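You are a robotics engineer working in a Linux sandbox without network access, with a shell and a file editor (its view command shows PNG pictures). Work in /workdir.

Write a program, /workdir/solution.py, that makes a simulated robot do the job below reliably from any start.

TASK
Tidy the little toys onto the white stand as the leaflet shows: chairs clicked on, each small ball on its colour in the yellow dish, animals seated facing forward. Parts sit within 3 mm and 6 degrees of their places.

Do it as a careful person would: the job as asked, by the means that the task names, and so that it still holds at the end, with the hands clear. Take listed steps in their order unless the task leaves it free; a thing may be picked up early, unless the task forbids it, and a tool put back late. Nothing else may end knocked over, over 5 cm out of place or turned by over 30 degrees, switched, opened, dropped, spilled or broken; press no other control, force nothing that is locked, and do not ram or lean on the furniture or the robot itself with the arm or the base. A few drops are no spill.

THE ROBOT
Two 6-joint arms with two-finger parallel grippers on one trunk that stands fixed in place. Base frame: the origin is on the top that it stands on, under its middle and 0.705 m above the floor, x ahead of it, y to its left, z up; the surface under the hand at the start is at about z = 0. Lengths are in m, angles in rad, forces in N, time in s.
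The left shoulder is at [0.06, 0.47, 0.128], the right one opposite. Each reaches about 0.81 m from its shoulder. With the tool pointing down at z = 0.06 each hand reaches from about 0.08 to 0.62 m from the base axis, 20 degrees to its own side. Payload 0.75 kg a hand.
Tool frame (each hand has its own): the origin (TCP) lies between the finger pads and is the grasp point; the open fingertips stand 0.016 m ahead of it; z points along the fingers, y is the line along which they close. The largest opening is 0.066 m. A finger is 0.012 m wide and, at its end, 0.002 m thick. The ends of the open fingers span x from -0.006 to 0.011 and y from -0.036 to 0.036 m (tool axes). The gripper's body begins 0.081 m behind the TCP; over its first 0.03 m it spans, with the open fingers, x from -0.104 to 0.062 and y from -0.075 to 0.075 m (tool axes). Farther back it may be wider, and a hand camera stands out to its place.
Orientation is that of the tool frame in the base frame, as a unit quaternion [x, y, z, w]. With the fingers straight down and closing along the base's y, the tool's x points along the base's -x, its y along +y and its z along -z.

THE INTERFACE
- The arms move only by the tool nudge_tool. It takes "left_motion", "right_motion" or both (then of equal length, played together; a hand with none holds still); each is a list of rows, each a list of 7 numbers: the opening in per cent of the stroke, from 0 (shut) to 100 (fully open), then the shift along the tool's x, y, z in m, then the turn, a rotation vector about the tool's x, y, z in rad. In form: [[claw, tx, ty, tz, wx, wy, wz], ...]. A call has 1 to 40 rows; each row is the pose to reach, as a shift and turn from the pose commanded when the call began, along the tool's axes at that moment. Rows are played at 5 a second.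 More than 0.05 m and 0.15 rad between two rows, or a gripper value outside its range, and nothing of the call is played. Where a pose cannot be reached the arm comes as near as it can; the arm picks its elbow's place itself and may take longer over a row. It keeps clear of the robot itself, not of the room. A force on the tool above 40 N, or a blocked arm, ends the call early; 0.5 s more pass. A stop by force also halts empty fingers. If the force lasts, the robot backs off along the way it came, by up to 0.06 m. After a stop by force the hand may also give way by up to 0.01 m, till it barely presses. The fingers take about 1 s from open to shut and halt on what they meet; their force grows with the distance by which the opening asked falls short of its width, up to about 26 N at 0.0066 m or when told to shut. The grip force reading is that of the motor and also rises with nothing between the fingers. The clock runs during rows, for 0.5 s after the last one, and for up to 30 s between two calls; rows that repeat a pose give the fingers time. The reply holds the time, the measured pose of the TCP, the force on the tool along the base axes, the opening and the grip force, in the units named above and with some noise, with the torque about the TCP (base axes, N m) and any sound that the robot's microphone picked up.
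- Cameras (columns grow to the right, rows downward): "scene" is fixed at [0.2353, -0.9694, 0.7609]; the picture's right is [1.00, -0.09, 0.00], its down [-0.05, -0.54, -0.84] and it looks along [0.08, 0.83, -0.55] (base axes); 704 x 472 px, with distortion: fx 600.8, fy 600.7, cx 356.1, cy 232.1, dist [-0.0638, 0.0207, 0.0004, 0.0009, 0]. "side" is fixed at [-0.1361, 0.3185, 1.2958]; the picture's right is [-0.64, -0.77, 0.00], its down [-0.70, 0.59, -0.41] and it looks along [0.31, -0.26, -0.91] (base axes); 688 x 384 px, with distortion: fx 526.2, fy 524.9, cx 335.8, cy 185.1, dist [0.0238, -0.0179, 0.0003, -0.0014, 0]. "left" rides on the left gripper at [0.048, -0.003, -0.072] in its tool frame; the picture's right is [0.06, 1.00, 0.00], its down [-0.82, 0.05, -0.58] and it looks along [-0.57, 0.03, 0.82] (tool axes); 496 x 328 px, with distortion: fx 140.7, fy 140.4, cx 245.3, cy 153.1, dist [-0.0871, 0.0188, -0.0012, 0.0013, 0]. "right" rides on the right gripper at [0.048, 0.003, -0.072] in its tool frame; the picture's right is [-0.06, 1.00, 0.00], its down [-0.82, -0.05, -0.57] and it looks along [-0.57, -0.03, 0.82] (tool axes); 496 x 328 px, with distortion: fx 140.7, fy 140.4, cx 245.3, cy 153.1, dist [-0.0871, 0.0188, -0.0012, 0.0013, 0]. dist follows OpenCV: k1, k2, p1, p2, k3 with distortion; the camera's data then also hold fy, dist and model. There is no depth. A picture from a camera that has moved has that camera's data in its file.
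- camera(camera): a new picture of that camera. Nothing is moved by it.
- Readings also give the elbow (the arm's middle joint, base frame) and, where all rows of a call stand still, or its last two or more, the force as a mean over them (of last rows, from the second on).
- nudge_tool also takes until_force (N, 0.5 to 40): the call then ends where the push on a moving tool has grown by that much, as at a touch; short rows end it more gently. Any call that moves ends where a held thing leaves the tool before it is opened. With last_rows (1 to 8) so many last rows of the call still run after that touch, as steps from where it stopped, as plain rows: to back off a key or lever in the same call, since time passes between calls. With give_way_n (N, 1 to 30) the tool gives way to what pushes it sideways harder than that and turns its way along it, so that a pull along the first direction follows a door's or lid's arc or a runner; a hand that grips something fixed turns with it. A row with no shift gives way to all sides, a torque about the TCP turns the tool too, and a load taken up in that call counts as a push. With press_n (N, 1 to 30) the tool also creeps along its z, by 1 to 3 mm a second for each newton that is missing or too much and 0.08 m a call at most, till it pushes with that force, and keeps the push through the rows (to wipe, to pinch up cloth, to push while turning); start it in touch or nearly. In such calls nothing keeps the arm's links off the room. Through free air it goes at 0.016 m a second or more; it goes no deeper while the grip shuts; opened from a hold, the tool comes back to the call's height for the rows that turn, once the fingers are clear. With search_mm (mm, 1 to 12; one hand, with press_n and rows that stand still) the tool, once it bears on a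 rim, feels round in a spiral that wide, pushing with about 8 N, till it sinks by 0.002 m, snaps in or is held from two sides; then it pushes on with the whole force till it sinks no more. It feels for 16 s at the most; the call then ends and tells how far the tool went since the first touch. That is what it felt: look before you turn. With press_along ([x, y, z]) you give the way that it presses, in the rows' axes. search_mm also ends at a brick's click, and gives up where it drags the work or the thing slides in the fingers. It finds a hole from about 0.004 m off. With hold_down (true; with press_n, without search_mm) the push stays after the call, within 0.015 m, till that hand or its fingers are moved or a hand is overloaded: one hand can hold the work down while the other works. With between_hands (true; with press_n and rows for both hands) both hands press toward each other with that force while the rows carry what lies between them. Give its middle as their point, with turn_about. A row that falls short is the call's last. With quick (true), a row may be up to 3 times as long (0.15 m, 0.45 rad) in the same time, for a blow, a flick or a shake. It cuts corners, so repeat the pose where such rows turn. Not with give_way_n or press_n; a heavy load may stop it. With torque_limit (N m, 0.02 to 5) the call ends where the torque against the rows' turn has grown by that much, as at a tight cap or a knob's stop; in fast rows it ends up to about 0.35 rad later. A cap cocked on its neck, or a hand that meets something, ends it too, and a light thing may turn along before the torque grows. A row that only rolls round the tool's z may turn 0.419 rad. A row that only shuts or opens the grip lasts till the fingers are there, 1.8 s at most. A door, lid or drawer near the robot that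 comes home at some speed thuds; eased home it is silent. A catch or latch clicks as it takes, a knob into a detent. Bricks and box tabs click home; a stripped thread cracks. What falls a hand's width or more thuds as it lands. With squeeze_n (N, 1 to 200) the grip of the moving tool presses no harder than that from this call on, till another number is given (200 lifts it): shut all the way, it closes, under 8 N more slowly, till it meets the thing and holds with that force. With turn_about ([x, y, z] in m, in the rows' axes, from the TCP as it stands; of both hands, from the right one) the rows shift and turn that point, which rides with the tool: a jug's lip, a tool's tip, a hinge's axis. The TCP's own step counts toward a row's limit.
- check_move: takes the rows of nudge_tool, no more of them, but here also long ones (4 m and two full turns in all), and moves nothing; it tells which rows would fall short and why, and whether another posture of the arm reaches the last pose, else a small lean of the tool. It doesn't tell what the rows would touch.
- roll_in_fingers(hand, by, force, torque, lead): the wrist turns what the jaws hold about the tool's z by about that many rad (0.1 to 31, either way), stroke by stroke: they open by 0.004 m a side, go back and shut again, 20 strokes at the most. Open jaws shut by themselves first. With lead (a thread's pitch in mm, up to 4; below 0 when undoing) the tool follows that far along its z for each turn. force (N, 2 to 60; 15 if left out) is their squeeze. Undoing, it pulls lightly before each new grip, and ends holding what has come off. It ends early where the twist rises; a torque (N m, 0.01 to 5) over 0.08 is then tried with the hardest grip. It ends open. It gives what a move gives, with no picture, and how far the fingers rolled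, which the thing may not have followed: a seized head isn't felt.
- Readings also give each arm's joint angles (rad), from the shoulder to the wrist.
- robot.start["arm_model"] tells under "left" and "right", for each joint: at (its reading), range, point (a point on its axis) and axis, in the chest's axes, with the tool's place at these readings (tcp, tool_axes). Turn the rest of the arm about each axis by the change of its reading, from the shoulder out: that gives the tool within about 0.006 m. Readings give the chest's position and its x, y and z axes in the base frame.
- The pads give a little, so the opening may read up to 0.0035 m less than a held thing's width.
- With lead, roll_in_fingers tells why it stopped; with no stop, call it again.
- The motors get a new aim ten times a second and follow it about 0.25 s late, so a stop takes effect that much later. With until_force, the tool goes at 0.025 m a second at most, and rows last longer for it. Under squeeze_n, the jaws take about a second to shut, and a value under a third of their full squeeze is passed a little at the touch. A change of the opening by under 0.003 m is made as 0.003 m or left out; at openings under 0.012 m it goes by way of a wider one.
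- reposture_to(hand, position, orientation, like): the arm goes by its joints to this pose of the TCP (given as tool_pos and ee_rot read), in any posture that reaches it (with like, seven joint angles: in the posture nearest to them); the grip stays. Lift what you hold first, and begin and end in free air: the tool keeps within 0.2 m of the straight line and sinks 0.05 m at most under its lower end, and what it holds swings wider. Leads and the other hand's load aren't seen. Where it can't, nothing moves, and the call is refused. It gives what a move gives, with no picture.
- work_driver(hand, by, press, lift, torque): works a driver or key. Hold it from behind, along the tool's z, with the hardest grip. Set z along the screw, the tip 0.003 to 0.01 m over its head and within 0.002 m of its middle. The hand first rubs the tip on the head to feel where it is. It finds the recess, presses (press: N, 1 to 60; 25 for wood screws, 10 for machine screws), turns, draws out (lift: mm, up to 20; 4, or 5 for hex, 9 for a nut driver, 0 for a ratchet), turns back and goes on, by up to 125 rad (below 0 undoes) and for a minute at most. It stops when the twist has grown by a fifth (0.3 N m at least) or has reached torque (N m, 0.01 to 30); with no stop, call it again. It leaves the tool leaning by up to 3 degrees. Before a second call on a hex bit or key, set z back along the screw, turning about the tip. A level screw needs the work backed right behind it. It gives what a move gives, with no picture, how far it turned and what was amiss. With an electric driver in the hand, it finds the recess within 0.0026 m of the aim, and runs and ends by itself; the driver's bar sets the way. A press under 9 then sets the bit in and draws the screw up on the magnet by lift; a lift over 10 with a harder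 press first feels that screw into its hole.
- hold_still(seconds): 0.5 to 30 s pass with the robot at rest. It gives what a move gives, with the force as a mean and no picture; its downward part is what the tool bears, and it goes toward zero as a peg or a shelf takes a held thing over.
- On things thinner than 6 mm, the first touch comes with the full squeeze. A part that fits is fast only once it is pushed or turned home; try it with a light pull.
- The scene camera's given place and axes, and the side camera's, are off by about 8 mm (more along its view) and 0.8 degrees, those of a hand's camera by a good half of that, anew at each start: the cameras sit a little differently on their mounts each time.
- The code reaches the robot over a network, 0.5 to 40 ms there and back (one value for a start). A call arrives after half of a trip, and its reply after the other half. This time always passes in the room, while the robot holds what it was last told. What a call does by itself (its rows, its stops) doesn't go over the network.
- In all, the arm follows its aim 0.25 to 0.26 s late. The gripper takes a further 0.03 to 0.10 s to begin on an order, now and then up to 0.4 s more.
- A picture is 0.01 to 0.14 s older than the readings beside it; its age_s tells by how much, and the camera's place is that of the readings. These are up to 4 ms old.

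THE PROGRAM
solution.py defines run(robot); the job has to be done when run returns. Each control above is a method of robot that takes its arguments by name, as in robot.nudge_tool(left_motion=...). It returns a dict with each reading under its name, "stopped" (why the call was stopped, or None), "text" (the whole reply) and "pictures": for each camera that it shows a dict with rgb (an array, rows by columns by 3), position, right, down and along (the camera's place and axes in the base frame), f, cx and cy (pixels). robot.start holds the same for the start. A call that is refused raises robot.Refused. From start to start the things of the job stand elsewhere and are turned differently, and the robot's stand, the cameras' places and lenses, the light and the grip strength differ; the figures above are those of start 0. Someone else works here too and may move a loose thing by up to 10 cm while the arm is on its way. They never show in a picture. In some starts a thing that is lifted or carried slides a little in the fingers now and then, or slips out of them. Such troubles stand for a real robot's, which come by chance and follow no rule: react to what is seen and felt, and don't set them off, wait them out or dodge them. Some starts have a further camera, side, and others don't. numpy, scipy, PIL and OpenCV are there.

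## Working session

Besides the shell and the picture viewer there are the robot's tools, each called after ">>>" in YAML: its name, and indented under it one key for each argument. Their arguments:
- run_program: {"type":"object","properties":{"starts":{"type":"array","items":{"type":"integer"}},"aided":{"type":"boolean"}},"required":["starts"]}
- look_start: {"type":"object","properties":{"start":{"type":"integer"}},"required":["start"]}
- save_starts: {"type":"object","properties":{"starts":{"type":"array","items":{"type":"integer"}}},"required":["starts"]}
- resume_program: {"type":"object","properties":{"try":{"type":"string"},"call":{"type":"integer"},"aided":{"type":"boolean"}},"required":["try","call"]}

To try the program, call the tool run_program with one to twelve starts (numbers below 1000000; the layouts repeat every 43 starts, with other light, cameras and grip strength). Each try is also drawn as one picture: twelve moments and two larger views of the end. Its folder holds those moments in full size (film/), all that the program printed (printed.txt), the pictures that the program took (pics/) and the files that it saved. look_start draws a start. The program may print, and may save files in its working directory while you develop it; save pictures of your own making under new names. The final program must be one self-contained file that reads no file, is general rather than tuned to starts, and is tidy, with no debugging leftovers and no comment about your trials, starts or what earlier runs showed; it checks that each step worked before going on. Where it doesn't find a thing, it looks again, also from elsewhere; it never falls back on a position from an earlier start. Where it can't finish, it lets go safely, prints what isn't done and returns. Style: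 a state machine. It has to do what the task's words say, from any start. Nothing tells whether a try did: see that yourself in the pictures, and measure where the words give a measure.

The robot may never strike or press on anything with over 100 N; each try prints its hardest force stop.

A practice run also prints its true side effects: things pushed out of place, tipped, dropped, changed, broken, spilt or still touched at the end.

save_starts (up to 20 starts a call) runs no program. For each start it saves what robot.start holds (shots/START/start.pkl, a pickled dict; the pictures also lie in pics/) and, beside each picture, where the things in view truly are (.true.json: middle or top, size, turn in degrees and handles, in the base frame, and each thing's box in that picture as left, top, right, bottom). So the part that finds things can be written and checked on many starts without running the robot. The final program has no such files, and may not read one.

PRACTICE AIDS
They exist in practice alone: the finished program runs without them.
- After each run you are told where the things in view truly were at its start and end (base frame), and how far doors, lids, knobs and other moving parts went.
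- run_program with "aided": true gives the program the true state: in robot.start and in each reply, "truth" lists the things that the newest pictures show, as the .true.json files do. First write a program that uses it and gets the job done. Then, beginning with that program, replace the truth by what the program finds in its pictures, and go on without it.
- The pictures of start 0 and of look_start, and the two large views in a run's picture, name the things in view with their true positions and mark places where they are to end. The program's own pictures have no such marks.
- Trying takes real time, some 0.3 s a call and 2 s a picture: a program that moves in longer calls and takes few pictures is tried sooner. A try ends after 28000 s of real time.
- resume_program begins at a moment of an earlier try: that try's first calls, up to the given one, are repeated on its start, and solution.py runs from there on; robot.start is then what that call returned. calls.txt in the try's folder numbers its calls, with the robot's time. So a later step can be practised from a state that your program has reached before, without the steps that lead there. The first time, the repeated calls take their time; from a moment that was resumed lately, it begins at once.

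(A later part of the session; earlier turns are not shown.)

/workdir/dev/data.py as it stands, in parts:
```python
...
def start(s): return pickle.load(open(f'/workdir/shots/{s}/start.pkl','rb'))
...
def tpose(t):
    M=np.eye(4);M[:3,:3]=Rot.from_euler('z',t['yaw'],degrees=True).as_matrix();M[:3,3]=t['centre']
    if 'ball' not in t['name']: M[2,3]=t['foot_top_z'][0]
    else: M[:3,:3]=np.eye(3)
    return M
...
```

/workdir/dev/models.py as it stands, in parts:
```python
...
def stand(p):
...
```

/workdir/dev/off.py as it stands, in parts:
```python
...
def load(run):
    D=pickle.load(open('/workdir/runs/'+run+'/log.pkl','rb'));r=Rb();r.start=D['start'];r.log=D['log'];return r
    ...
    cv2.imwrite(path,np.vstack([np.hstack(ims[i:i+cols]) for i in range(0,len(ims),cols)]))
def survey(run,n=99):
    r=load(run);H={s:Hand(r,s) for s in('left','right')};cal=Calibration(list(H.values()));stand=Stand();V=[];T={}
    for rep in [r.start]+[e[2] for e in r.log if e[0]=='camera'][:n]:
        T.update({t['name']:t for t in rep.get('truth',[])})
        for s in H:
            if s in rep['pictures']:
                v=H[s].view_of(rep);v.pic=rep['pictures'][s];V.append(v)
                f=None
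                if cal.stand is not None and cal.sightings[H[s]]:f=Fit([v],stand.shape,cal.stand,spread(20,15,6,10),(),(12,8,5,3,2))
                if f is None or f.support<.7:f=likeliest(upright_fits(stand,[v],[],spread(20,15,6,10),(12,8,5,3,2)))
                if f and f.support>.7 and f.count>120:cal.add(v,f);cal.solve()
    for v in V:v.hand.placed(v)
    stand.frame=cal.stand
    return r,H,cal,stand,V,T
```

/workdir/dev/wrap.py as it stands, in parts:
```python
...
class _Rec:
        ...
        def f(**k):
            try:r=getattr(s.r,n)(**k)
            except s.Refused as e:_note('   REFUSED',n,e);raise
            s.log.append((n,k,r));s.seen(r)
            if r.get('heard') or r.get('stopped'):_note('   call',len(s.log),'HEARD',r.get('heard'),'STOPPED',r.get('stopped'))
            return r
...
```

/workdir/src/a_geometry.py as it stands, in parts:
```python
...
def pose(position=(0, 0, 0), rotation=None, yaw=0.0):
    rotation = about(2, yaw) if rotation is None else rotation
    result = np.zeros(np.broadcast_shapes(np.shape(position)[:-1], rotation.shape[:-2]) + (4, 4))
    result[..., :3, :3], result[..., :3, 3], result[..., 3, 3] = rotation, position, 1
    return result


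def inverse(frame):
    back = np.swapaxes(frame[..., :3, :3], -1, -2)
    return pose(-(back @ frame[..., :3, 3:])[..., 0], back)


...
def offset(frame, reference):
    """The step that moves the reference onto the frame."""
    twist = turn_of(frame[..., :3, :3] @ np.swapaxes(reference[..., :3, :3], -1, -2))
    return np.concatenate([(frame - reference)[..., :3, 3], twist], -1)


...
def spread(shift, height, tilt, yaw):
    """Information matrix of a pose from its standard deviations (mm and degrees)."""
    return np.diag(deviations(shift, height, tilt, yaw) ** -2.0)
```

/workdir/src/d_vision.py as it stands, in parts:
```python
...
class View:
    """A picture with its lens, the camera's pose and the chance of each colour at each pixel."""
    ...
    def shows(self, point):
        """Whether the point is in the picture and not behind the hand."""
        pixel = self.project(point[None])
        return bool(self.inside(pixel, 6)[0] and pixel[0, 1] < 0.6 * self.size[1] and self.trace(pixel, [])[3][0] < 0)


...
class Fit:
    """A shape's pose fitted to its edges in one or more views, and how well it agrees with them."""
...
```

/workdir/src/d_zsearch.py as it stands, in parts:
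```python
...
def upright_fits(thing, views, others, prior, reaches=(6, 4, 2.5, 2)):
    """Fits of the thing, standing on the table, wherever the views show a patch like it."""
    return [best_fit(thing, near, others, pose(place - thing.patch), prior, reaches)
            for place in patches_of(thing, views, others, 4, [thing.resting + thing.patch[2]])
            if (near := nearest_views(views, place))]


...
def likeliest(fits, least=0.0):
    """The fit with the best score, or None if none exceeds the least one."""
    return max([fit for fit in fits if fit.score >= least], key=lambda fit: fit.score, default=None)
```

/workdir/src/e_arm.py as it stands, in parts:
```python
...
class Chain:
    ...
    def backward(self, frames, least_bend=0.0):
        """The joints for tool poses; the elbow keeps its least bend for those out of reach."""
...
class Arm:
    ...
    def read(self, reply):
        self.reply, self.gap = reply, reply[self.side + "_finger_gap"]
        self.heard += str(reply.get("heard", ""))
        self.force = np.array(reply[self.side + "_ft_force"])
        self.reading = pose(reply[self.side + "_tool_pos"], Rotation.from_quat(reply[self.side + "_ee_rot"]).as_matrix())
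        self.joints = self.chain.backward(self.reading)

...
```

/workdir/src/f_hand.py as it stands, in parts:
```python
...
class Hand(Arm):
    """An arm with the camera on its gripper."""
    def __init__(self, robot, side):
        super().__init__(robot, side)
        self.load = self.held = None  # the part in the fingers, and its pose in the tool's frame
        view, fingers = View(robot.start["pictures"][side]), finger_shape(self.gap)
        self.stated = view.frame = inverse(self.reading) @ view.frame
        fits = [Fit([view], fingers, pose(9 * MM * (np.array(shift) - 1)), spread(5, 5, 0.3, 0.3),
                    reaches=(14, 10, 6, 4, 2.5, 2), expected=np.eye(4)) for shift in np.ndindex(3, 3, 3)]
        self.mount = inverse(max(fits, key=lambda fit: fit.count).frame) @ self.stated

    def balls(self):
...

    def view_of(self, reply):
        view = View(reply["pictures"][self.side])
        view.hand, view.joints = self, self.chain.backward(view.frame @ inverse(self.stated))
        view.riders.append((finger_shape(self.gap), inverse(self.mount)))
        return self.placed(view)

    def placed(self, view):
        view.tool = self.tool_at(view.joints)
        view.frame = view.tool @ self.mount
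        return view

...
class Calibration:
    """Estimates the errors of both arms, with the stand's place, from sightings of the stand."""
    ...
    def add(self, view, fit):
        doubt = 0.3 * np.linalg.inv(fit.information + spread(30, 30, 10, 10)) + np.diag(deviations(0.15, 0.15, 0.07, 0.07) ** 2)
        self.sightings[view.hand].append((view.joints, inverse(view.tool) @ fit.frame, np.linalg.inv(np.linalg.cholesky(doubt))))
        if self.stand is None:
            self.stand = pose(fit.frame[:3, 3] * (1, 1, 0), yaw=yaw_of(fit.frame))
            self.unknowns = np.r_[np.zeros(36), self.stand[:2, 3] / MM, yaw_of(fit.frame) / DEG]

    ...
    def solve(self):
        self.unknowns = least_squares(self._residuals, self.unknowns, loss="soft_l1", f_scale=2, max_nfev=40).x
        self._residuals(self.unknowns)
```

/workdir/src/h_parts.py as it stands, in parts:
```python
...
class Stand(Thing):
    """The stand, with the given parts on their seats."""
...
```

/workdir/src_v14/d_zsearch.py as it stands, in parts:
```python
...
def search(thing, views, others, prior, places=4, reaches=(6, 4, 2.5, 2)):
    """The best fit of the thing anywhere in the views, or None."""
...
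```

```bash
cd /workdir && cat src/a_geometry.py src/b_shape.py src/c_models.py
```

```text
import contextlib
import copy

import cv2
import numpy as np
from scipy.optimize import least_squares
from scipy.spatial import ConvexHull
from scipy.spatial.transform import Rotation

MM = 1e-3
DEG = np.pi / 180
AHEAD, ASIDE, UP = np.eye(3)
norm = np.linalg.norm


# ---------------------------------------------------------------- geometry
# Poses are 4 x 4 matrices, and steps are a shift and a rotation vector. Both may come in stacks.

def turn(vector):
    """Rotation matrix of a rotation vector."""
    vector = np.array(vector, float)
    return Rotation.from_rotvec(vector.reshape(-1, 3)).as_matrix().reshape(vector.shape + (3,))


def turn_of(matrix):
    """Rotation vector of a rotation matrix or pose."""
    return Rotation.from_matrix(matrix[..., :3, :3].reshape(-1, 3, 3)).as_rotvec().reshape(matrix.shape[:-2] + (3,))


def about(axis, angles):
    """Rotation matrices about the x (0), y (1) or z (2) axis."""
    angles = np.asarray(angles, float)
    result = np.zeros(angles.shape + (3, 3))
    first, second = (axis + 1) % 3, (axis + 2) % 3
    result[..., axis, axis] = 1
    result[..., first, first] = result[..., second, second] = np.cos(angles)
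    result[..., second, first], result[..., first, second] = np.sin(angles), -np.sin(angles)
    return result


def pose(position=(0, 0, 0), rotation=None, yaw=0.0):
    rotation = about(2, yaw) if rotation is None else rotation
    result = np.zeros(np.broadcast_shapes(np.shape(position)[:-1], rotation.shape[:-2]) + (4, 4))
    result[..., :3, :3], result[..., :3, 3], result[..., 3, 3] = rotation, position, 1
    return result


def inverse(frame):
    back = np.swapaxes(frame[..., :3, :3], -1, -2)
    return pose(-(back @ frame[..., :3, 3:])[..., 0], back)


def apply(frame, points):
    shift = frame[..., :3, 3] if np.ndim(points) == 1 else frame[..., None, :3, 3]
    return np.asarray(points) @ np.swapaxes(frame[..., :3, :3], -1, -2) + shift


def moved(frame, step):
    """The frame shifted by step[:3] and turned about its own origin by step[3:]."""
    return pose(frame[..., :3, 3] + step[..., :3], turn(step[..., 3:]) @ frame[..., :3, :3])


def shifted(frame, shift):
    return pose(frame[..., :3, 3] + shift, frame[..., :3, :3])


def offset(frame, reference):
    """The step that moves the reference onto the frame."""
    twist = turn_of(frame[..., :3, :3] @ np.swapaxes(reference[..., :3, :3], -1, -2))
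    return np.concatenate([(frame - reference)[..., :3, 3], twist], -1)


def yaw_of(frame):
    return np.arctan2(frame[1, 0] - frame[0, 1], frame[0, 0] + frame[1, 1])


def tilt_of(frame):
    return np.arccos(np.clip(frame[..., 2, 2], -1, 1))


def wrap(angle):
    return (angle + np.pi) % (2 * np.pi) - np.pi


def unit(vectors):
    return vectors / (norm(vectors, axis=-1, keepdims=True) + 1e-12)


def deviations(shift, height, tilt, yaw):
    """A step's standard deviations, from mm and degrees."""
    return np.array([shift * MM, shift * MM, height * MM, tilt * DEG, tilt * DEG, yaw * DEG])


def spread(shift, height, tilt, yaw):
    """Information matrix of a pose from its standard deviations (mm and degrees)."""
    return np.diag(deviations(shift, height, tilt, yaw) ** -2.0)


# ---------------------------------------------------------------- solid models

# Each colour is a stroke in the chromaticity plane: both ends and the width.
COLOURS = {
    "white": (0.0, -0.005, 0.015, 0.03, 0.02),
    "wood": (0.04, 0.115, 0.07, 0.17, 0.022),
    "brown": (0.135, 0.19, 0.25, 0.34, 0.026),
    "yellow": (0.07, 0.27, 0.12, 0.47, 0.032),
    "red": (0.38, 0.21, 0.68, 0.39, 0.04),
    "pink": (0.2, 0.045, 0.37, 0.12, 0.032),
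    "blue": (-0.09, -0.18, -0.26, -0.48, 0.045),
    "green": (-0.25, 0.12, -0.55, 0.26, 0.055),
}
COLOUR = {name: index for index, name in enumerate([*COLOURS, "black", "any"])}
BLACK, ANY = COLOUR["black"], COLOUR["any"]
FACES = 64


def arc(radius, z, at=(0, 0), half=180.0, count=120):
    """Points on a level circle, up to `half` degrees to both sides of the y axis."""
    angle = np.linspace(-half, half, count) * DEG
    return np.c_[at[0] + radius * np.sin(angle), at[1] + radius * np.cos(angle), np.full(count, z)]


class Shape:
    """A union of coloured convex solids, with the edges that a picture can show. Built in mm."""

    def __init__(self):
        self.solids, self.colours, self.corners = [], [], []
        self.curves, self.rims, self.ovals, self.drums = [], [], [], []

    def _add(self, colour, corners, centre=None, matrix=None, planes=()):
        planes = np.array(planes, float).reshape(-1, 4) * [1, 1, 1, MM]
        self.solids.append((centre, matrix, planes))
        self.colours.append(COLOUR[colour])
        self.corners.append(np.array(corners) * MM)

    def oval(self, colour, centre, radii, rotation=(0, 0, 0), weight=1.0):
        axes = Rotation.from_euler("xyz", rotation, degrees=True).as_matrix() * radii
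        sphere = np.vstack([arc(np.cos(lat), np.sin(lat), count=9)[:-1] for lat in np.linspace(-1.3, 1.3, 5)])
        centre, matrix = np.array(centre) * MM, np.linalg.inv(axes * MM)
        self._add(colour, sphere @ axes.T + centre / MM, centre, matrix)
        if weight:
            self.ovals.append((centre, matrix, axes * MM, weight))

    def drum(self, colour, radius, low, high, at=(0, 0), planes=(), sides=True, half=180.0):
        """An upright cylinder, cut by further planes (normal and distance)."""
        corners = np.vstack([arc(radius, z, at, half, 17) for z in (low, high)])
        self._add(colour, corners, np.array([*at, 0.0]) * MM, np.diag([1, 1, 0]) / (radius * MM),
                  [(0, 0, 1, high), (0, 0, -1, -low), *planes])
        if sides:
            self.drums.append(np.array([*at, radius, low, high]) * MM)

    def hull(self, colour, corners):
        planes = ConvexHull(corners).equations * [1, 1, 1, -1]
        self._add(colour, corners, planes=planes[np.unique(planes.round(3), axis=0, return_index=True)[1]])

    def edge(self, points, weight=1.0):
        points = np.array(points, float) * MM
        self.curves.append((points, unit(np.gradient(points, axis=0)), np.full(len(points), weight), points))

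    def rim(self, points, outward, upward, at=(0, 0)):
        """A round edge, bevelled by the given radius; its signs tell which way its two faces look."""
        self.edge(points)
        self.rims.append((self.curves.pop(), outward * MM * unit((points - (*at, 0)) * [1, 1, 0]), upward * MM * UP))

    def line(self, start, end, count=20, weight=1.0):
        self.edge(np.linspace(start, end, count), weight)

    def done(self):
        self.points = np.vstack(self.corners)
        self.middle = (self.points.min(0) + self.points.max(0)) / 2
        self.radius = norm(self.points - self.middle, axis=1).max() + 2 * MM
        self.colours = np.array(self.colours)
        return self

    def cast(self, eye, rays):
        """Distance to, and number of, the first face that each ray meets."""
        depth, face = np.full(len(rays), np.inf), np.full(len(rays), -1)
        to_middle = self.middle - eye
        close = np.flatnonzero(to_middle @ to_middle - np.maximum(rays @ to_middle, 0) ** 2 < self.radius ** 2)
        rays, nearest, found = rays[close], depth[close], face[close]
        for index, (centre, matrix, planes) in enumerate(self.solids if len(close) else ()):
            enter, leave, side = np.zeros(len(rays)), np.full(len(rays), np.inf), 0
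            if matrix is not None:
                origin, along = matrix @ (eye - centre), rays @ matrix.T
                a, b = np.einsum("ij,ij->i", along, along) + 1e-12, along @ origin
                square = b * b - a * (origin @ origin - 1)
                root = np.sqrt(np.maximum(square, 0))
                enter, leave = (-b - root) / a, np.where(square > 0, (-b + root) / a, -np.inf)
            if len(planes):
                slope = planes[:, :3] @ rays.T + 1e-12
                cross = (planes[:, 3] - planes[:, :3] @ eye)[:, None] / slope
                fronts = np.where(slope < 0, cross, -np.inf)
                front = fronts.max(0)
                side = np.where(front > enter, fronts.argmax(0) + 1, 0)
                enter, leave = np.maximum(enter, front), np.minimum(leave, np.where(slope > 0, cross, np.inf).min(0))
            hit = (enter < leave) & (enter > 0) & (enter < nearest)
            nearest, found = np.where(hit, enter, nearest), np.where(hit, index * FACES + side, found)
        depth[close], face[close] = nearest, found
        return depth, face

    def contour(self, eye):
        """All edges and outlines as seen from the eye: points, tangents, weights, and points without bevels."""
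        curves = list(self.curves)
        for (points, tangents, weights, _), outward, upward in self.rims:
            across = unit(np.cross(tangents, points - eye))
            first, second = (across * outward).sum(1), across @ upward
            inset = (first * second > 0) * (first + second - np.sign(first) * np.hypot(first, second))
            curves.append((points - inset[:, None] * across, tangents, np.where(first * second > 0, 1, 0.3), points))
        angle = np.linspace(0, 2 * np.pi, 90, endpoint=False)[:, None]
        for centre, matrix, axes, weight in self.ovals:
            sight = matrix @ (eye - centre)
            far = max(norm(sight), 1.001)
            across = unit(np.cross(sight, (0.31, 0.53, 0.79)))
            other = np.cross(sight / far, across)
            ring = np.sqrt(1 - far ** -2) * (np.cos(angle) * across + np.sin(angle) * other) + sight / far ** 2
            ring, tangent = ring @ axes.T + centre, np.cos(angle) * other - np.sin(angle) * across
            curves.append((ring, unit(tangent @ axes.T), np.full(len(ring), weight), ring))
        for x, y, radius, low, high in self.drums:
            bearing = np.arctan2(eye[1] - y, eye[0] - x)
            wide = np.arccos(min(1.0, radius / (np.hypot(eye[0] - x, eye[1] - y) + 1e-9)))
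            for angle in (bearing - wide, bearing + wide):
                side = np.linspace(low, high, 16)[:, None] * UP + (x + radius * np.cos(angle), y + radius * np.sin(angle), 0)
                curves.append((side, np.tile(UP, (16, 1)), np.ones(16), side))
        return [np.concatenate(column) for column in zip(*curves)]


class Assembly:
    """Shapes at their places on the first of them, taken as one shape."""

    def __init__(self, base, pieces):
        self.middle, self.radius, self.pieces = base.middle, base.radius, [(base, np.zeros(3)), *pieces]
        self.colours = np.concatenate([shape.colours for shape, _ in self.pieces])

    def cast(self, eye, rays):
        depth, face, first = np.inf, -1, 0
        for shape, at in self.pieces:
            far, own = shape.cast(eye - at, rays)
            depth, face = np.minimum(depth, far), np.where(far < depth, first + own, face)
            first += FACES * len(shape.colours)
        return depth, face

    def contour(self, eye):
        curves = []
        for shape, at in self.pieces:
            points, tangents, weights, plain = shape.contour(eye - at)
            curves.append((points + at, tangents, weights, plain + at))
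        return [np.concatenate(column) for column in zip(*curves)]


# ---------------------------------------------------------------- the toys and the hand
# Each toy's origin lies in the middle of its underside, and its y axis points to its back.

STAND_TOP, SEAT_TOP, CUP_RING, BALL_RADIUS, BALL_SEAT = 27.4, 22.0, 37.0, 22.6, 28.4
CHAIR_PEGS = {"red": (-42.0, 66.0), "blue": (42.0, 66.0)}
DISH_PEG = (0.0, -38.0)
CUPS = {colour: (CUP_RING * np.sin(angle * DEG), CUP_RING * np.cos(angle * DEG))
        for colour, angle in (("blue", 120), ("pink", -120), ("green", 0))}
SQUARE = np.array([(-1, -1), (1, -1), (1, 1), (-1, 1)])


def block(corners, low, high):
    return [(*corner, z) for corner in corners for z in (low, high)]


def stand_shape():
    shape, corners = Shape(), SQUARE * (80, 105)
    shape.hull("white", block(corners, 0, 25.9))
    for a, b in zip(corners, np.roll(corners, 1, 0)):
        for z, weight in ((25.9, 1.0), (0.3, 0.3)):
            shape.line((*(a + 0.03 * (b - a)), z), (*(b + 0.03 * (a - b)), z), 110, weight)
    for colour, at, radius in (*[(colour, at, 21.7) for colour, at in CHAIR_PEGS.items()], ("yellow", DISH_PEG, 29.7)):
        shape.drum(colour, radius, STAND_TOP - 1, STAND_TOP, at, sides=False)
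        shape.edge(arc(radius, STAND_TOP, at))
    for at in CHAIR_PEGS.values():
        corners = 6 * SQUARE + at
        shape.hull("wood", block(corners, STAND_TOP, 38.1))
        for a, b in zip(corners, np.roll(corners, 1, 0)):
            shape.line((*a, STAND_TOP + 1), (*a, 37), 8, 0.5)
            for z, weight in ((38.1, 0.5), (STAND_TOP, 0.3)):
                shape.line((*(a + 0.15 * (b - a)), z), (*(b + 0.15 * (a - b)), z), 10, weight)
    shape.drum("wood", 10, STAND_TOP, 42.7, DISH_PEG, [(0, -1, 0, 6 - DISH_PEG[1])])
    shape.edge(arc(10, 42.7, DISH_PEG, 125, 40), 0.5)
    shape.line((-7, DISH_PEG[1] - 6, 42.7), (7, DISH_PEG[1] - 6, 42.7), 10, 0.5)
    return shape.done()


def chair_shape(colour):
    shape, outer, inner, top, half = Shape(), 27.8, 23.8, 45.9, 68.8
    shape.drum(colour, outer, 0, SEAT_TOP)
    cuts = np.linspace(-half, half, 11) * DEG
    for a, b in zip(cuts, cuts[1:]):
        planes = [(-np.sin((a + b) / 2), -np.cos((a + b) / 2), 0, 0.07 - inner),
                  (-np.cos(a - 0.002), np.sin(a - 0.002), 0, 0), (np.cos(b + 0.002), -np.sin(b + 0.002), 0, 0)]
        shape.drum(colour, outer, SEAT_TOP, top, planes=planes, sides=a == cuts[0], half=half)
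    shape.rim(arc(outer, 0, count=170), 1.5, -1.5)
    shape.rim(arc(outer, SEAT_TOP, half=178 - half) * [1, -1, 1], 1.6, 1.6)
    shape.rim(arc(outer, top, half=half - 2, count=80), 0.55, 0.55)
    shape.rim(arc(inner, top, half=half - 2, count=70), -0.55, 0.55)
    for end in arc(1, 0, half=half, count=2):
        for radius in (inner, outer):
            shape.line(end * radius + UP * (SEAT_TOP + 1), end * radius + UP * (top - 2))
        shape.line(end * (inner + 1) + UP * top, end * (outer - 1) + UP * top, 3)
    return shape.done()


def dish_shape():
    shape, floor, cup, hub = Shape(), 4.4, 8.8, 16.0
    shape.drum("yellow", 56, 0, floor, sides=False)
    scallops = 65.6 + 2.26 * abs(np.sin(np.linspace(0, 16 * np.pi, 321)))
    rim = arc(1, 0, count=321) * scallops[:, None] + UP * 23.2
    shape.edge(rim)
    for first in range(0, 320, 20):
        ends = unit(rim[[first, first + 20]] * [1, 1, 0])
        shape.hull("yellow", np.vstack([rim[first:first + 21:5], 56 * ends, 53 * ends + UP * floor]))
    for colour, at in CUPS.items():
        shape.drum(colour, 15.85, floor, cup, at, sides=False)
        for z in (floor, cup):
            shape.edge(arc(15.85, z, at, count=100))
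    shape.drum("yellow", 13.2, floor, hub)
    shape.edge(arc(13.2, hub, count=70), 0.6)
    shape.drum("any", 10, hub - 1, hub + 0.05, planes=[(0, -1, 0, 6)], sides=False)
    shape.edge(arc(10, hub, half=122, count=50), 0.6)
    shape.line((-7, -6, hub), (7, -6, hub), 12, 0.6)
    return shape.done()


def ball_shape(colour):
    """A ball's origin is its centre."""
    shape = Shape()
    shape.oval(colour, (0, 0, 0), [BALL_RADIUS] * 3)
    return shape.done()


def animal_shape(fur, features):
    """Ovals by colour, centre, radii and turn; those off the middle come in pairs."""
    shape = Shape()
    for colour, centre, radii, (pitch, roll, yaw) in [
            (fur, (0, 5, 18.1), (19.1, 16.5, 23.3), (0, 0, 0)),
            (fur, (0, 3.2, 53.3), (18.4, 16.3, 16), (0, 0, 0)),
            (fur, (16.3, -2.7, 26.1), (5.6, 7.6, 11.1), (-16.6, 3.8, 6.2)),
            (fur, (11.5, -10.5, 7), (7.6, 11.5, 6.9), (1.7, 1.5, 13.8)),
            ("black", (8.1, -12.3, 57.9), (1.6, 1.8, 1.6), (0, 0, 0)), *features]:
        for side in (1, -1) if centre[0] else (1,):
            shape.oval(colour, np.multiply(centre, (side, 1, 1)), radii, (pitch, side * roll, side * yaw))
    return shape.done()


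BEAR = [("brown", (13.9, 3.5, 67.8), (6.1, 3.7, 6), (0, 0, 0)),
        ("any", (0, -12, 49.2), (7.9, 4.8, 5.6), (0, 0, 0)),
        ("black", (0, -16.6, 51.4), (2.1, 1.8, 1.3), (0, 0, 0)),
        ("any", (0, -8, 20.6), (10.5, 3.6, 14.8), (0, 0, 0))]
RABBIT = [("white", (8.6, 4.4, 79.7), (5.3, 3.5, 15.5), (0, 8.1, 0)),
          ("white", (0, -12.9, 50.1), (7.6, 3.6, 3.1), (0, 0, 0)),
          ("pink", (0, -16.9, 51.3), (2.2, 1.8, 1.4), (0, 0, 0)),
          ("pink", (8.4, 2.1, 77.9), (3.3, 1.5, 11.1), (3.7, 7.4, 0))]


def finger_shape(gap):
    """Both fingers in the tool's frame."""
    shape = Shape()
    for side in (-1, 1):
        def place(points):
            return (np.array(points, float) + (0, gap / MM / 2, 0)) * (1, side, 1)

        tip = place([(8.6, 0, 16.5), (8.6, 1.5, 16.5), (-1.4, 0, 16.5), (-1.4, 1.5, 16.5)])
        root = place([(24, 4, -44), (19.6, 26.25, -39), (-27.6, 7.4, -56), (-27.6, 24, -56), (15, 9, -60), (15, 24, -60)])
        shape.hull("black", np.vstack([tip, root]))
        knuckle = [(22, 4, -40), (28, 5, -47), (28, 8, -55), (21, 9, -60), (20, 10, -80), (-24, 10, -80), (-24, 10, -58)]
        shape.hull("black", place(knuckle + [(x, 25, z) for x, _, z in knuckle]))
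        for a, b in zip(tip[:3], root):
            shape.line(a + 0.03 * (b - a), a + 0.85 * (b - a), 70)
        shape.line(tip[0] + 0.15 * (tip[2] - tip[0]), tip[0] + 0.85 * (tip[2] - tip[0]), 8, 3)
    return shape.done()
```

```bash
cd /workdir && awk '/PLAN rabbit/{f=1} f' runs/018_start0/notes.txt | head -70 | cut -c1-200; ls runs/018_start0
```

```text
PLAN rabbit right call 218 t 445
   grip lean 12 head -70 stopover None
APPROACH rabbit right call 218 t 445
   fit rabbit sc 0.78 sup 0.88 n 81 [-0.9 -0.8  0.4 -0.1 -0.2  0.5] 
   fit rabbit sc 0.81 sup 0.90 n 105 [-0.2  0.   0.2 -0.2 -0.1 -0.6] 
   fit rabbit sc 0.84 sup 0.90 n 132 [-0.4 -0.3  0.  -0.3  0.1 -0.5] 
   settle True 0 [ 0.3 -0.1  0.5  0.3 -0.1  0.6]
GRASP rabbit right call 225 t 460
   gap 34.7
CARRY rabbit right call 227 t 468
   fit rabbit sc 0.55 sup 0.84 n 116 [-0.1  0.2  0.2  0.2  0.1 -0. ] 
LOWER rabbit right call 230 t 480
   fit rabbit sc 0.66 sup 0.84 n 105 [-1.   0.7 -0.5  1.1  0.3 -2. ] EST [-0.7 -2.8 60.3  0.3  1.  -1.9] TRUE [ 0.  -3.2 59.6] yaw -2 tilt 1
   settle True 1 [ 0.5 -0.   0.1  0.3 -0.5  0.2]
   fit rabbit sc 0.63 sup 0.84 n 109 [-1.8  1.2 -0.6  1.9  1.  -4.8] EST [-0.3 -3.   6.4 -0.   2.2 -4.7] TRUE [ 1.  -3.4  4.6] yaw -5 tilt 2
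   settle True 7 [ 0.2  0.1 -0.4 -0.1  0.2 -0.1]
   fit rabbit sc 0.64 sup 0.86 n 110 [-0.  -0.1 -0.  -0.1  0.1 -0.5] EST [ 2.2 -2.6  2.1 -0.3 -0.3 -0.6] TRUE [ 1.2 -2.4  1.6] yaw 0 tilt 0
   settle True 5 [ 0.5 -0.2  0.6 -0.5  0.2 -0.3]
RELEASE rabbit right call 247 t 501
   stand True [ 0.7  1.1 -1.4  0.  -0.   0.1]
   fit rabbit sc 0.65 sup 0.88 n 67  EST [ 2.3 -2.5  0.1  0.1  0.4 -0.8] TRUE [ 2.2 -2.6 -0.4] yaw 0 tilt 0
PLAN rabbit right call 251 t 507
   grip lean 12 head -120 stopover None
APPROACH rabbit left call 253 t 519
   fit rabbit sc 0.67 sup 0.86 n 75 [-0.4 -0.7  1.9 -0.3 -0.1  0.2] 
   fit rabbit sc 0.68 sup 0.84 n 77 [ 0.1  0.2  1.  -0.1  0.1 -0.5] 
   fit rabbit sc 0.74 sup 0.83 n 97 [-0.6  0.5 -0.7  0.   0.   0.4] 
   settle True 1 [ 0.4  0.7  1.   0.3  0.3 -0.1]
GRASP rabbit left call 261 t 536
   gap 34.3
CARRY rabbit left call 263 t 543
   fit rabbit sc 0.71 sup 0.83 n 101 [ 3.5 -1.6  0.2  0.3  0.1  0.2] 
LOWER rabbit left call 265 t 545
   fit rabbit sc 0.73 sup 0.88 n 105 [-0.   0.2  0.2  0.1  0.1 -0. ] EST [-1.7 -3.8 60.5 -0.1  0.2  0.2] TRUE [-2.1 -3.8 57.6] yaw 0 tilt 0
   settle True 4 [ 0.5 -0.3  0.4 -0.1  0.1  0.1]
   fit rabbit sc 0.71 sup 0.87 n 107 [ 0.1 -0.1  0.3 -0.1  0.   0.2] EST [-0.6 -3.2  7.5  0.  -0.3  0.3] TRUE [-0.9 -3.   4.6] yaw 0 tilt 0
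   settle True 2 [ 0.3  0.   0.5 -0.1  0.3 -0.1]
   fit rabbit sc 0.73 sup 0.87 n 116 [-0.2  0.   0.1  0.1  0.2 -0. ] EST [-1.1 -3.6  3.1 -0.4 -0.1 -0.1] TRUE [-1.1 -4.  -0.4] yaw 0 tilt 0
   settle False 8 [ 0.1 -1.   3.   1.1  1.   0.1]
RELEASE rabbit left call 284 t 569
   stand True [ 0.3  0.   1.2  0.   0.  -0.1]
   fit rabbit sc 0.66 sup 0.81 n 65  EST [-1.3 -4.4  0.1  0.1 -0.1 -0.9] TRUE [-1.3 -5.  -0.4] yaw 0 tilt 0
PLAN rabbit left call 288 t 575
   grip lean 12 head -120 stopover None
APPROACH rabbit left call 288 t 575
   fit rabbit sc 0.72 sup 0.88 n 68 [-0.1  0.   1.6 -0.2  0.1  1.6] 
   fit rabbit sc 0.70 sup 0.84 n 78 [-0.   0.1  0.1  0.   0.1 -0.5] 
   fit rabbit sc 0.77 sup 0.89 n 106 [ 0.1  0.2 -0.5  0.  -0.2 -0.5] 
   settle False 3 [ 0.1 -0.6 -0.4  0.   0.   0. ]
GRASP rabbit left call 297 t 586
   gap 34.3
CARRY rabbit left call 299 t 592
   fit rabbit sc 0.72 sup 0.85 n 109 [ 3.3 -0.6  0.4  1.4  0.5  0.9] 
LOWER rabbit left call 301 t 594
   fit rabbit sc 0.73 sup 0.87 n 112 [ 0.   0.   0.1  0.  -0.  -0. ] EST [-2.3 -4.8 59.4  0.   0.1 -0.2] TRUE [-1.3 -5.  57.6] yaw 0 tilt 0
   settle True 1 [ 0.1  0.3 -0.1  0.   0.3  0. ]
   fit rabbit sc 0.75 sup 0.89 n 119 [ 0.   0.1 -0.1  0.1 -0.  -0.2] EST [-1.6 -3.5  6.7 -0.1 -0.1 -0.1] TRUE [-1.1 -4.   5.6] yaw 0 tilt 0
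   settle True 2 [-0.   0.4 -0.2  0.5  0.6 -0.1]
   fit rabbit sc 0.76 sup 0.90 n 119 [-0.  -0.1  0.2 -0.1  0.1  0.1] EST [-2.  -3.8  2.1 -0.5  0.3 -0. ] TRUE [-2.1 -3.8  0.6] yaw 0 tilt 1
   settle False 8 [-0.  -0.2  1.2  0.5  0.5 -0. ]
RELEASE rabbit left call 316 t 612
   fit rabbit sc 0.68 sup 0.81 n 64  EST [-1.9 -3.2  0.1 -0.  -0.3  0.1] TRUE [-2.1 -3.8 -0.4] yaw 0 tilt 0
PLAN rabbit left call 320 t 619
   grip lean 12 head -120 stopover None
APPROACH rabbit left call 320 t 619
   fit rabbit sc 0.70 sup 0.88 n 67 [ 0.2  0.2  1.2  0.1 -0.1 -0.2] 
   fit rabbit sc 0.67 sup 0.85 n 79 [-0.4  0.   0.3 -0.   0.1  0.2] 
   fit rabbit sc 0.75 sup 0.84 n 101 [-0.1  0.4 -0.4  0.1 -0.1  0.1] 
   settle False 3 [ 0.4  0.2 -2.3  0.1  0.   0.1]
GRASP rabbit left call 329 t 630
calls.txt
film
film.png
log.pkl
notes.txt
pics
printed.txt
solution.py
```

```bash
cd /workdir && cat dev/lib.py dev/cls.py dev/data.py && cat > t.py <<'E'
import sys;sys.path.insert(0,'dev')
from off import *
r=load('018_start0');H={s:Hand(r,s) for s in('left','right')}
for i,(n,k,rep) in enumerate(r.log[:330]):
    if n=='camera':
        s=k['camera'];p=rep['pictures'][s];h=H[s]
        axes=Rotation.from_matrix(np.c_[p["right"],p["down"],p["along"]]).as_matrix();F=pose(p['position'],axes)@inverse(h.stated)
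        if i>180:print(i+1,s,offset(F,h.reading)/U,p.get('age_s'),list(rep.keys()) if i==229 else '')
    else:
        for h in H.values():h.read(rep)
E
python t.py
```

```text
import glob
for _f in sorted(glob.glob('/workdir/src/[a-y]*.py')):
    exec(compile(open(_f).read(), _f, 'exec'))
import numpy as np,cv2
PAL=np.array([(255,255,255),(130,170,200),(20,70,130),(0,230,255),(0,0,255),(200,110,255),(255,80,0),(0,200,0),(0,0,0),(128,128,128)],'float32')
def cls(v):return (v.chance@PAL).astype('uint8')
def rgb(p):
    im=p['rgb'][...,::-1].astype('float32');return np.clip(im*235/np.percentile(im,99.5),0,255).astype('uint8')
import pickle,json,glob,cv2,numpy as np
from scipy.spatial.transform import Rotation as Rot
NAMES={'stand':'white toy stand','dish':'little yellow dish','red chair':'little red chair','blue chair':'little blue chair','pink ball':'small pink spiky ball','blue ball':'small blue spiky ball','green ball':'small green spiky ball','bear':'little brown bear','rabbit':'little white rabbit'}
def start(s): return pickle.load(open(f'/workdir/shots/{s}/start.pkl','rb'))
def things(s):
    T={}
    for f in sorted(glob.glob(f'/workdir/shots/{s}/pics/*.true.json')):
        for t in json.load(open(f))['things']: T[t['name']]=t
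    return T
def tpose(t):
    M=np.eye(4);M[:3,:3]=Rot.from_euler('z',t['yaw'],degrees=True).as_matrix();M[:3,3]=t['centre']
    if 'ball' not in t['name']: M[2,3]=t['foot_top_z'][0]
    else: M[:3,:3]=np.eye(3)
    return M
def proj(p,P):
    R=np.array([p['right'],p['down'],p['along']]);X=(P-p['position'])@R.T
    K=np.array([[p['f'],0,p['cx']],[0,p['fy'],p['cy']],[0,0,1]])
    return cv2.projectPoints(X.reshape(-1,3),np.zeros(3),np.zeros(3),K,np.array(p['dist']))[0].reshape(P.shape[:-1]+(2,))
184 right [-3.3 -0.2  0.1 -0.   0.  -0. ] 0.098 
186 right [-3.1 -0.3  0.1 -0.2  0.  -0. ] 0.1 
188 right [-3.3 -0.1  0.2 -0.  -0.1 -0.1] 0.111 
191 right [-3.2 -0.4 -0.2 -0.1 -0.   0. ] 0.102 
193 right [-3.  -1.7 -0.2 -0.1 -0.  -0.1] 0.123 
201 right [-2.8 -1.5 -0.2 -0.  -0.  -0.1] 0.124 
208 right [-3.  -1.6  0.2 -0.  -0.  -0.1] 0.117 
218 right [-3.  -1.8 -0.  -0.1  0.  -0.1] 0.098 
221 right [ 0.1 -0.5 -0.3 -0.1 -0.1 -0.1] 0.106 
223 right [-0.1 -0.2 -0.2  0.1  0.  -0.1] 0.128 
225 right [-0.3 -0.4 -0.  -0.  -0.  -0. ] 0.116 
228 right [ 0.  -0.4 -0.3 -0.  -0.1 -0.1] 0.115 
231 right [-2.6 -2.  -0.6 -0.  -0.1 -0.1] 0.128 
234 right [-2.3 -1.8 -0.1 -0.1 -0.1 -0. ] 0.101 
242 right [-2.2 -2.4  0.  -0.1 -0.1 -0.1] 0.102 
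251 right [-2.3 -2.2 -0.6 -0.1 -0.1 -0. ] 0.105 
256 left [-3.8  0.7 -0.1 -0.3 -0.1  0. ] 0.126 
258 left [-3.4  0.9  0.  -0.2 -0.2 -0. ] 0.097 
260 left [-3.6  0.7 -0.1 -0.1 -0.2  0.1] 0.109 
264 left [-3.8  0.8 -0.2 -0.1 -0.1 -0. ] 0.099 
266 left [-3.3  0.6 -0.1 -0.2 -0.2 -0. ] 0.12 
272 left [-3.9  0.6 -0.3 -0.1 -0.2  0. ] 0.117 
276 left [-3.7  0.6 -0.  -0.1 -0.2  0.1] 0.107 
288 left [-3.4  0.7  0.1 -0.1 -0.2 -0. ] 0.103 
290 left [-3.8  0.8 -0.1 -0.2 -0.1 -0. ] 0.101 
292 left [-3.6  0.7 -0.  -0.3 -0.2  0. ] 0.099 
294 left [-3.6  0.8 -0.  -0.2 -0.2  0. ] 0.101 
300 left [-3.5  0.8 -0.3 -0.1 -0.2  0. ] 0.112 
302 left [-3.7  0.9 -0.2 -0.2 -0.2  0.1] 0.12 
305 left [-3.6  0.6 -0.1 -0.2 -0.1  0.1] 0.097 
308 left [-3.5  0.8 -0.4 -0.2 -0.2  0. ] 0.11 
320 left [-3.8  0.4 -0.3 -0.1 -0.3  0. ] 0.116 
322 left [-3.4  0.6 -0.4 -0.1 -0.2  0.1] 0.107 
324 left [-3.9  0.6 -0.5 -0.2 -0.1  0. ] 0.122 
326 left [-3.6  0.6 -0.3 -0.3 -0.2  0. ] 0.124 
```

```bash
cd /workdir && cat > t.py <<'E'
import sys;sys.path.insert(0,'dev')
from off import *
np.set_printoptions(precision=2)
for run in ['018_start0','018_start1','018_start2','014_start25']:
    r=load(run);H={s:Hand(r,s) for s in('left','right')};D={s:[] for s in H}
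    for i,(n,k,rep) in enumerate([('camera',{'camera':s},r.start) for s in H]+r.log):
        if n=='camera':
            s=k['camera'];p=rep['pictures'][s];h=H[s]
            axes=Rotation.from_matrix(np.c_[p["right"],p["down"],p["along"]]).as_matrix();D[s].append((pose(p['position'],axes),h.reading,i))
        else:
            for h in H.values():h.read(rep)
    for s in H:
        C=np.array([d[0] for d in D[s]]);R=np.array([d[1] for d in D[s]])
        A=np.concatenate([R[:,:3,:3],np.tile(np.eye(3),(len(R),1,1))],2).reshape(-1,6);b=(C-R)[:,:3,3].ravel()
        x=np.linalg.lstsq(A,b,rcond=None)[0];res=(b-A@x).reshape(-1,3)
        print(run,s,len(C),x*1e3,'res',res.std(0)*1e3,abs(res).max(0)*1e3,'first',res[0]*1e3)
        L=inverse(R)@C;o=offset(L,L[0])/U;print('   rot in tool',o[:,3:].mean(0),o[:,3:].std(0))
print([ (k,v) for k,v in r.log[3][2].items() if k not in('pictures','truth')][:20])
print([ (k,v) for k,v in [e for e in r.log if e[0]=='camera'][0][2].items() if k not in('pictures','truth')][:20])
print({k:v for k,v in [e for e in r.log if e[0]=='camera'][0][2]['pictures']['left'].items() if k!='rgb'})
E
python t.py
```

```text
018_start0 left 140 [ 47.51  -2.85 -71.48  -1.84   0.16  -0.73] res [0.16 0.17 0.16] [0.51 0.51 0.48] first [-0.16 -0.1  -0.3 ]
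   rot in tool [-0.06  0.19 -0.05] [0.06 0.06 0.05]
018_start0 right 49 [ 47.48   2.88 -71.49  -1.6   -0.78   1.41] res [0.14 0.18 0.17] [0.29 0.39 0.37] first [ 0.01  0.08 -0.04]
   rot in tool [-0.01  0.01  0.05] [0.07 0.05 0.04]
018_start1 left 94 [ 47.51  -2.85 -71.56  -0.39   1.43  -0.64] res [0.15 0.16 0.15] [0.37 0.41 0.57] first [ 0.03 -0.07 -0.16]
   rot in tool [0.04 0.01 0.01] [0.06 0.06 0.04]
018_start1 right 47 [ 47.51   2.83 -71.54  -1.11   1.08   1.11] res [0.16 0.18 0.21] [0.37 0.55 0.48] first [-0.15  0.33 -0.09]
   rot in tool [-0.1  -0.02 -0.03] [0.06 0.04 0.06]
018_start2 left 178 [ 47.5   -2.84 -71.6   -0.38   1.5   -0.72] res [0.16 0.16 0.16] [0.4 0.4 0.4] first [ 0.05 -0.18  0.17]
   rot in tool [-0.02  0.02  0.06] [0.05 0.05 0.04]
018_start2 right 76 [ 47.5    2.82 -71.52  -1.09   1.04   1.19] res [0.18 0.14 0.14] [0.5  0.35 0.39] first [ 0.05  0.32 -0.06]
   rot in tool [-0.    0.04  0.  ] [0.06 0.05 0.05]
014_start25 left 211 [ 47.47  -2.86 -71.51  -0.83  -1.36  -0.66] res [0.17 0.15 0.15] [0.48 0.42 0.45] first [-0.18 -0.11 -0.2 ]
   rot in tool [ 0.04  0.05 -0.05] [0.06 0.07 0.05]
014_start25 right 87 [ 47.48   2.88 -71.46  -0.    -1.58   1.3 ] res [0.17 0.15 0.17] [0.46 0.34 0.48] first [0.01 0.17 0.1 ]
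   rot in tool [ 0.02 -0.04 -0.03] [0.06 0.07 0.05]
[('stopped', None), ('text', "clock: 19.5\nleft_tool_pos: [0.2977, 0.0412, 0.2256]\nleft_ee_rot: [0.958, 0.24, 0.149, -0.053]\nleft_ft_force: [-5.7, 14.7, -7.8]\nleft_moment: [-0.24, -0.01, -0.08]\nleft_finger_gap: 0.0661\nleft_grip_force: 0.1\nleft_joint angles: [1.19, 0.539, 0.0, 0.827, -0.323, 1.827, -1.536]\nleft_elbow: [0.136, 0.279, 0.3551]\nright_tool_pos: [0.2258, -0.4201, 0.2499]\nright_ee_rot: [-0.003, 1.0, 0.018, -0.002]\nright_ft_force: [-0.4, -0.8, 1.3]\nright_moment: [-0.04, 0.07, -0.02]\nright_finger_gap: 0.0661\nright_grip_force: 0.0\nright_joint angles: [0.25, -0.618, 0.0, 2.047, 0.037, 1.707, 0.25]\nright_elbow: [-0.0609, -0.501, 0.407]\nleft joints allow a turn about the tool's z of: [1.396, -4.538]\nchest position: [0.0001, 0.0, 0.1279]\nchest axes: [[1.0, 0.0, 0.0], [0.0, 1.0, 0.0], [0.0, 0.0, 1.0]]"), ('clock', 19.5), ('left_tool_pos', [0.2977, 0.0412, 0.2256]), ('left_ee_rot', [0.958, 0.24, 0.149, -0.053]), ('left_ft_force', [-5.7, 14.7, -7.8]), ('left_moment', [-0.24, -0.01, -0.08]), ('left_finger_gap', 0.0661), ('left_grip_force', 0.1), ('left_joint angles', [1.19, 0.539, 0.0, 0.827, -0.323, 1.827, -1.536]), ('left_elbow', [0.136, 0.279, 0.3551]), ('right_tool_pos', [0.2258, -0.4201, 0.2499]), ('right_ee_rot', [-0.003, 1.0, 0.018, -0.002]), ('right_ft_force', [-0.4, -0.8, 1.3]), ('right_moment', [-0.04, 0.07, -0.02]), ('right_finger_gap', 0.0661), ('right_grip_force', 0.0), ('right_joint angles', [0.25, -0.618, 0.0, 2.047, 0.037, 1.707, 0.25]), ('right_elbow', [-0.0609, -0.501, 0.407]), ("left joints allow a turn about the tool's z of", [1.396, -4.538])]
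[('stopped', None), ('text', 'taken'), ('taken', '')]
{'position': array([0.31, 0.13, 0.31]), 'right': array([-0.06,  0.95, -0.3 ]), 'down': array([0.82, 0.22, 0.53]), 'along': array([ 0.57, -0.22, -0.79]), 'f': 140.7, 'cx': 245.3, 'cy': 153.1, 'fy': 140.4, 'dist': array([-0.09,  0.02, -0.  ,  0.  ,  0.  ]), 'model': 'radial', 'age_s': 0.051}
```

```bash
cd /workdir && python - <<'E'
import re
s=open('src/f_hand.py').read()
s=s.replace('''        self.stated = view.frame = inverse(self.reading) @ view.frame
''','''        view.frame = inverse(self.reading) @ view.frame
''').replace('''.frame) @ self.stated
''','''.frame) @ view.frame
''').replace('''    def view_of(self, reply):
        view = View(reply["pictures"][self.side])
        view.hand, view.joints = self, self.chain.backward(view.frame @ inverse(self.stated))
''','''    def view_of(self, reply):
        view = View(reply["pictures"][self.side])
        view.hand, view.joints = self, self.joints
''')
open('src/f_hand.py','w').write(s)
s=open('dev/off.py').read()
s=s[:s.index('def survey')]+'''def views_of(r,H,n=999):
    """yields (call number, view) for each hand picture"""
    c=0
    for i,(name,k,rep) in enumerate(r.log):
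        if name=='camera':
            c+=1
            if c>n:return
            v=H[k['camera']].view_of(rep);v.pic=rep['pictures'][k['camera']];v.truth={t['name']:t for t in rep.get('truth',[])};v.call=i+1
            yield v
        elif 'clock' in rep:
            for h in H.values():h.read(rep)
def n_survey(run):
    import re
    t=open('/workdir/runs/'+run+'/notes.txt').read();return int(re.search(r'\\n(?:PLAN|FIND) .*? call (\\d+)',t).group(1))
def survey(run,n=None,hook=None):
    r=load(run);H={s:Hand(r,s) for s in('left','right')};cal=Calibration(list(H.values()));stand=Stand();V=[];T={t['name']:t for t in r.start.get('truth',[])}
    last=n_survey(run) if n is None else n;r.views=views_of(r,H)
    ncam=sum(e[0]=='camera' for e in r.log[:last])
    for _ in range(ncam):
        v=next(r.views);T.update(v.truth);V.append(v);f=None
        if hook:hook(v)
        if cal.stand is not None and not v.shows(cal.stand[:3,3]):continue
        if cal.stand is not None and cal.sightings[v.hand]:f=Fit([v],stand.shape,cal.stand,spread(20,15,6,10),(),(12,8,5,3,2))
        if f is None or f.support<.7:f=likeliest(upright_fits(stand,[v],[],spread(20,15,6,10),(12,8,5,3,2)))
        if f and f.support>.7 and f.count>120:cal.add(v,f);cal.solve()
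    for v in V:v.hand.placed(v)
    stand.frame=cal.stand
    return r,H,cal,stand,V,T
'''
open('dev/off.py','w').write(s)
E
cat > t.py <<'E'
import sys;sys.path.insert(0,'dev')
from off import *
def hook(v):
    p=v.pic;axes=Rotation.from_matrix(np.c_[p["right"],p["down"],p["along"]]).as_matrix();F=pose(p['position'],axes)
    q=r0.start['pictures'][v.hand.side];F0=pose(q['position'],Rotation.from_matrix(np.c_[q["right"],q["down"],q["along"]]).as_matrix())
    R0=pose(r0.start[v.hand.side+'_tool_pos'],Rotation.from_quat(r0.start[v.hand.side+'_ee_rot']).as_matrix())
    v.joints=v.hand.chain.backward(F@inverse(inverse(R0)@F0));v.hand.placed(v)
for run in ['018_start0','018_start1','018_start2','014_start25']:
    r0=load(run)
    for hk in(hook,None):
        try:r,H,cal,stand,V,T=survey(run,hook=hk)
        except AttributeError:r,H,cal,stand,V,T=survey(run,70,hook=hk)
        print(run,'stated ' if hk else 'reading',len(cal.misses),'rms %.2f'%np.sqrt((cal.misses**2).mean()),'prior %.1f'%(cal.unknowns[:36]**2).sum(),(offset(cal.stand,data.tpose(T['white toy stand']))/U)[[0,1,5]])
E
python t.py
```

```text
018_start0 stated  14 rms 1.22 prior 13.5 [-0.  -3.4 -0.7]
018_start0 reading 14 rms 1.06 prior 8.3 [ 1.3 -2.9 -0.7]
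018_start1 stated  17 rms 1.27 prior 39.2 [3.3 4.5 0.1]
018_start1 reading 17 rms 1.31 prior 34.3 [4.5 3.1 0.1]
018_start2 stated  15 rms 1.16 prior 13.9 [-2.4  3.   0.7]
018_start2 reading 15 rms 1.24 prior 6.2 [-2.1  1.8  0.7]
014_start25 stated  17 rms 1.12 prior 10.8 [ 2.8 -4.2 -0.2]
014_start25 reading 17 rms 1.29 prior 7.7 [ 3.5 -2.7 -0.2]
```

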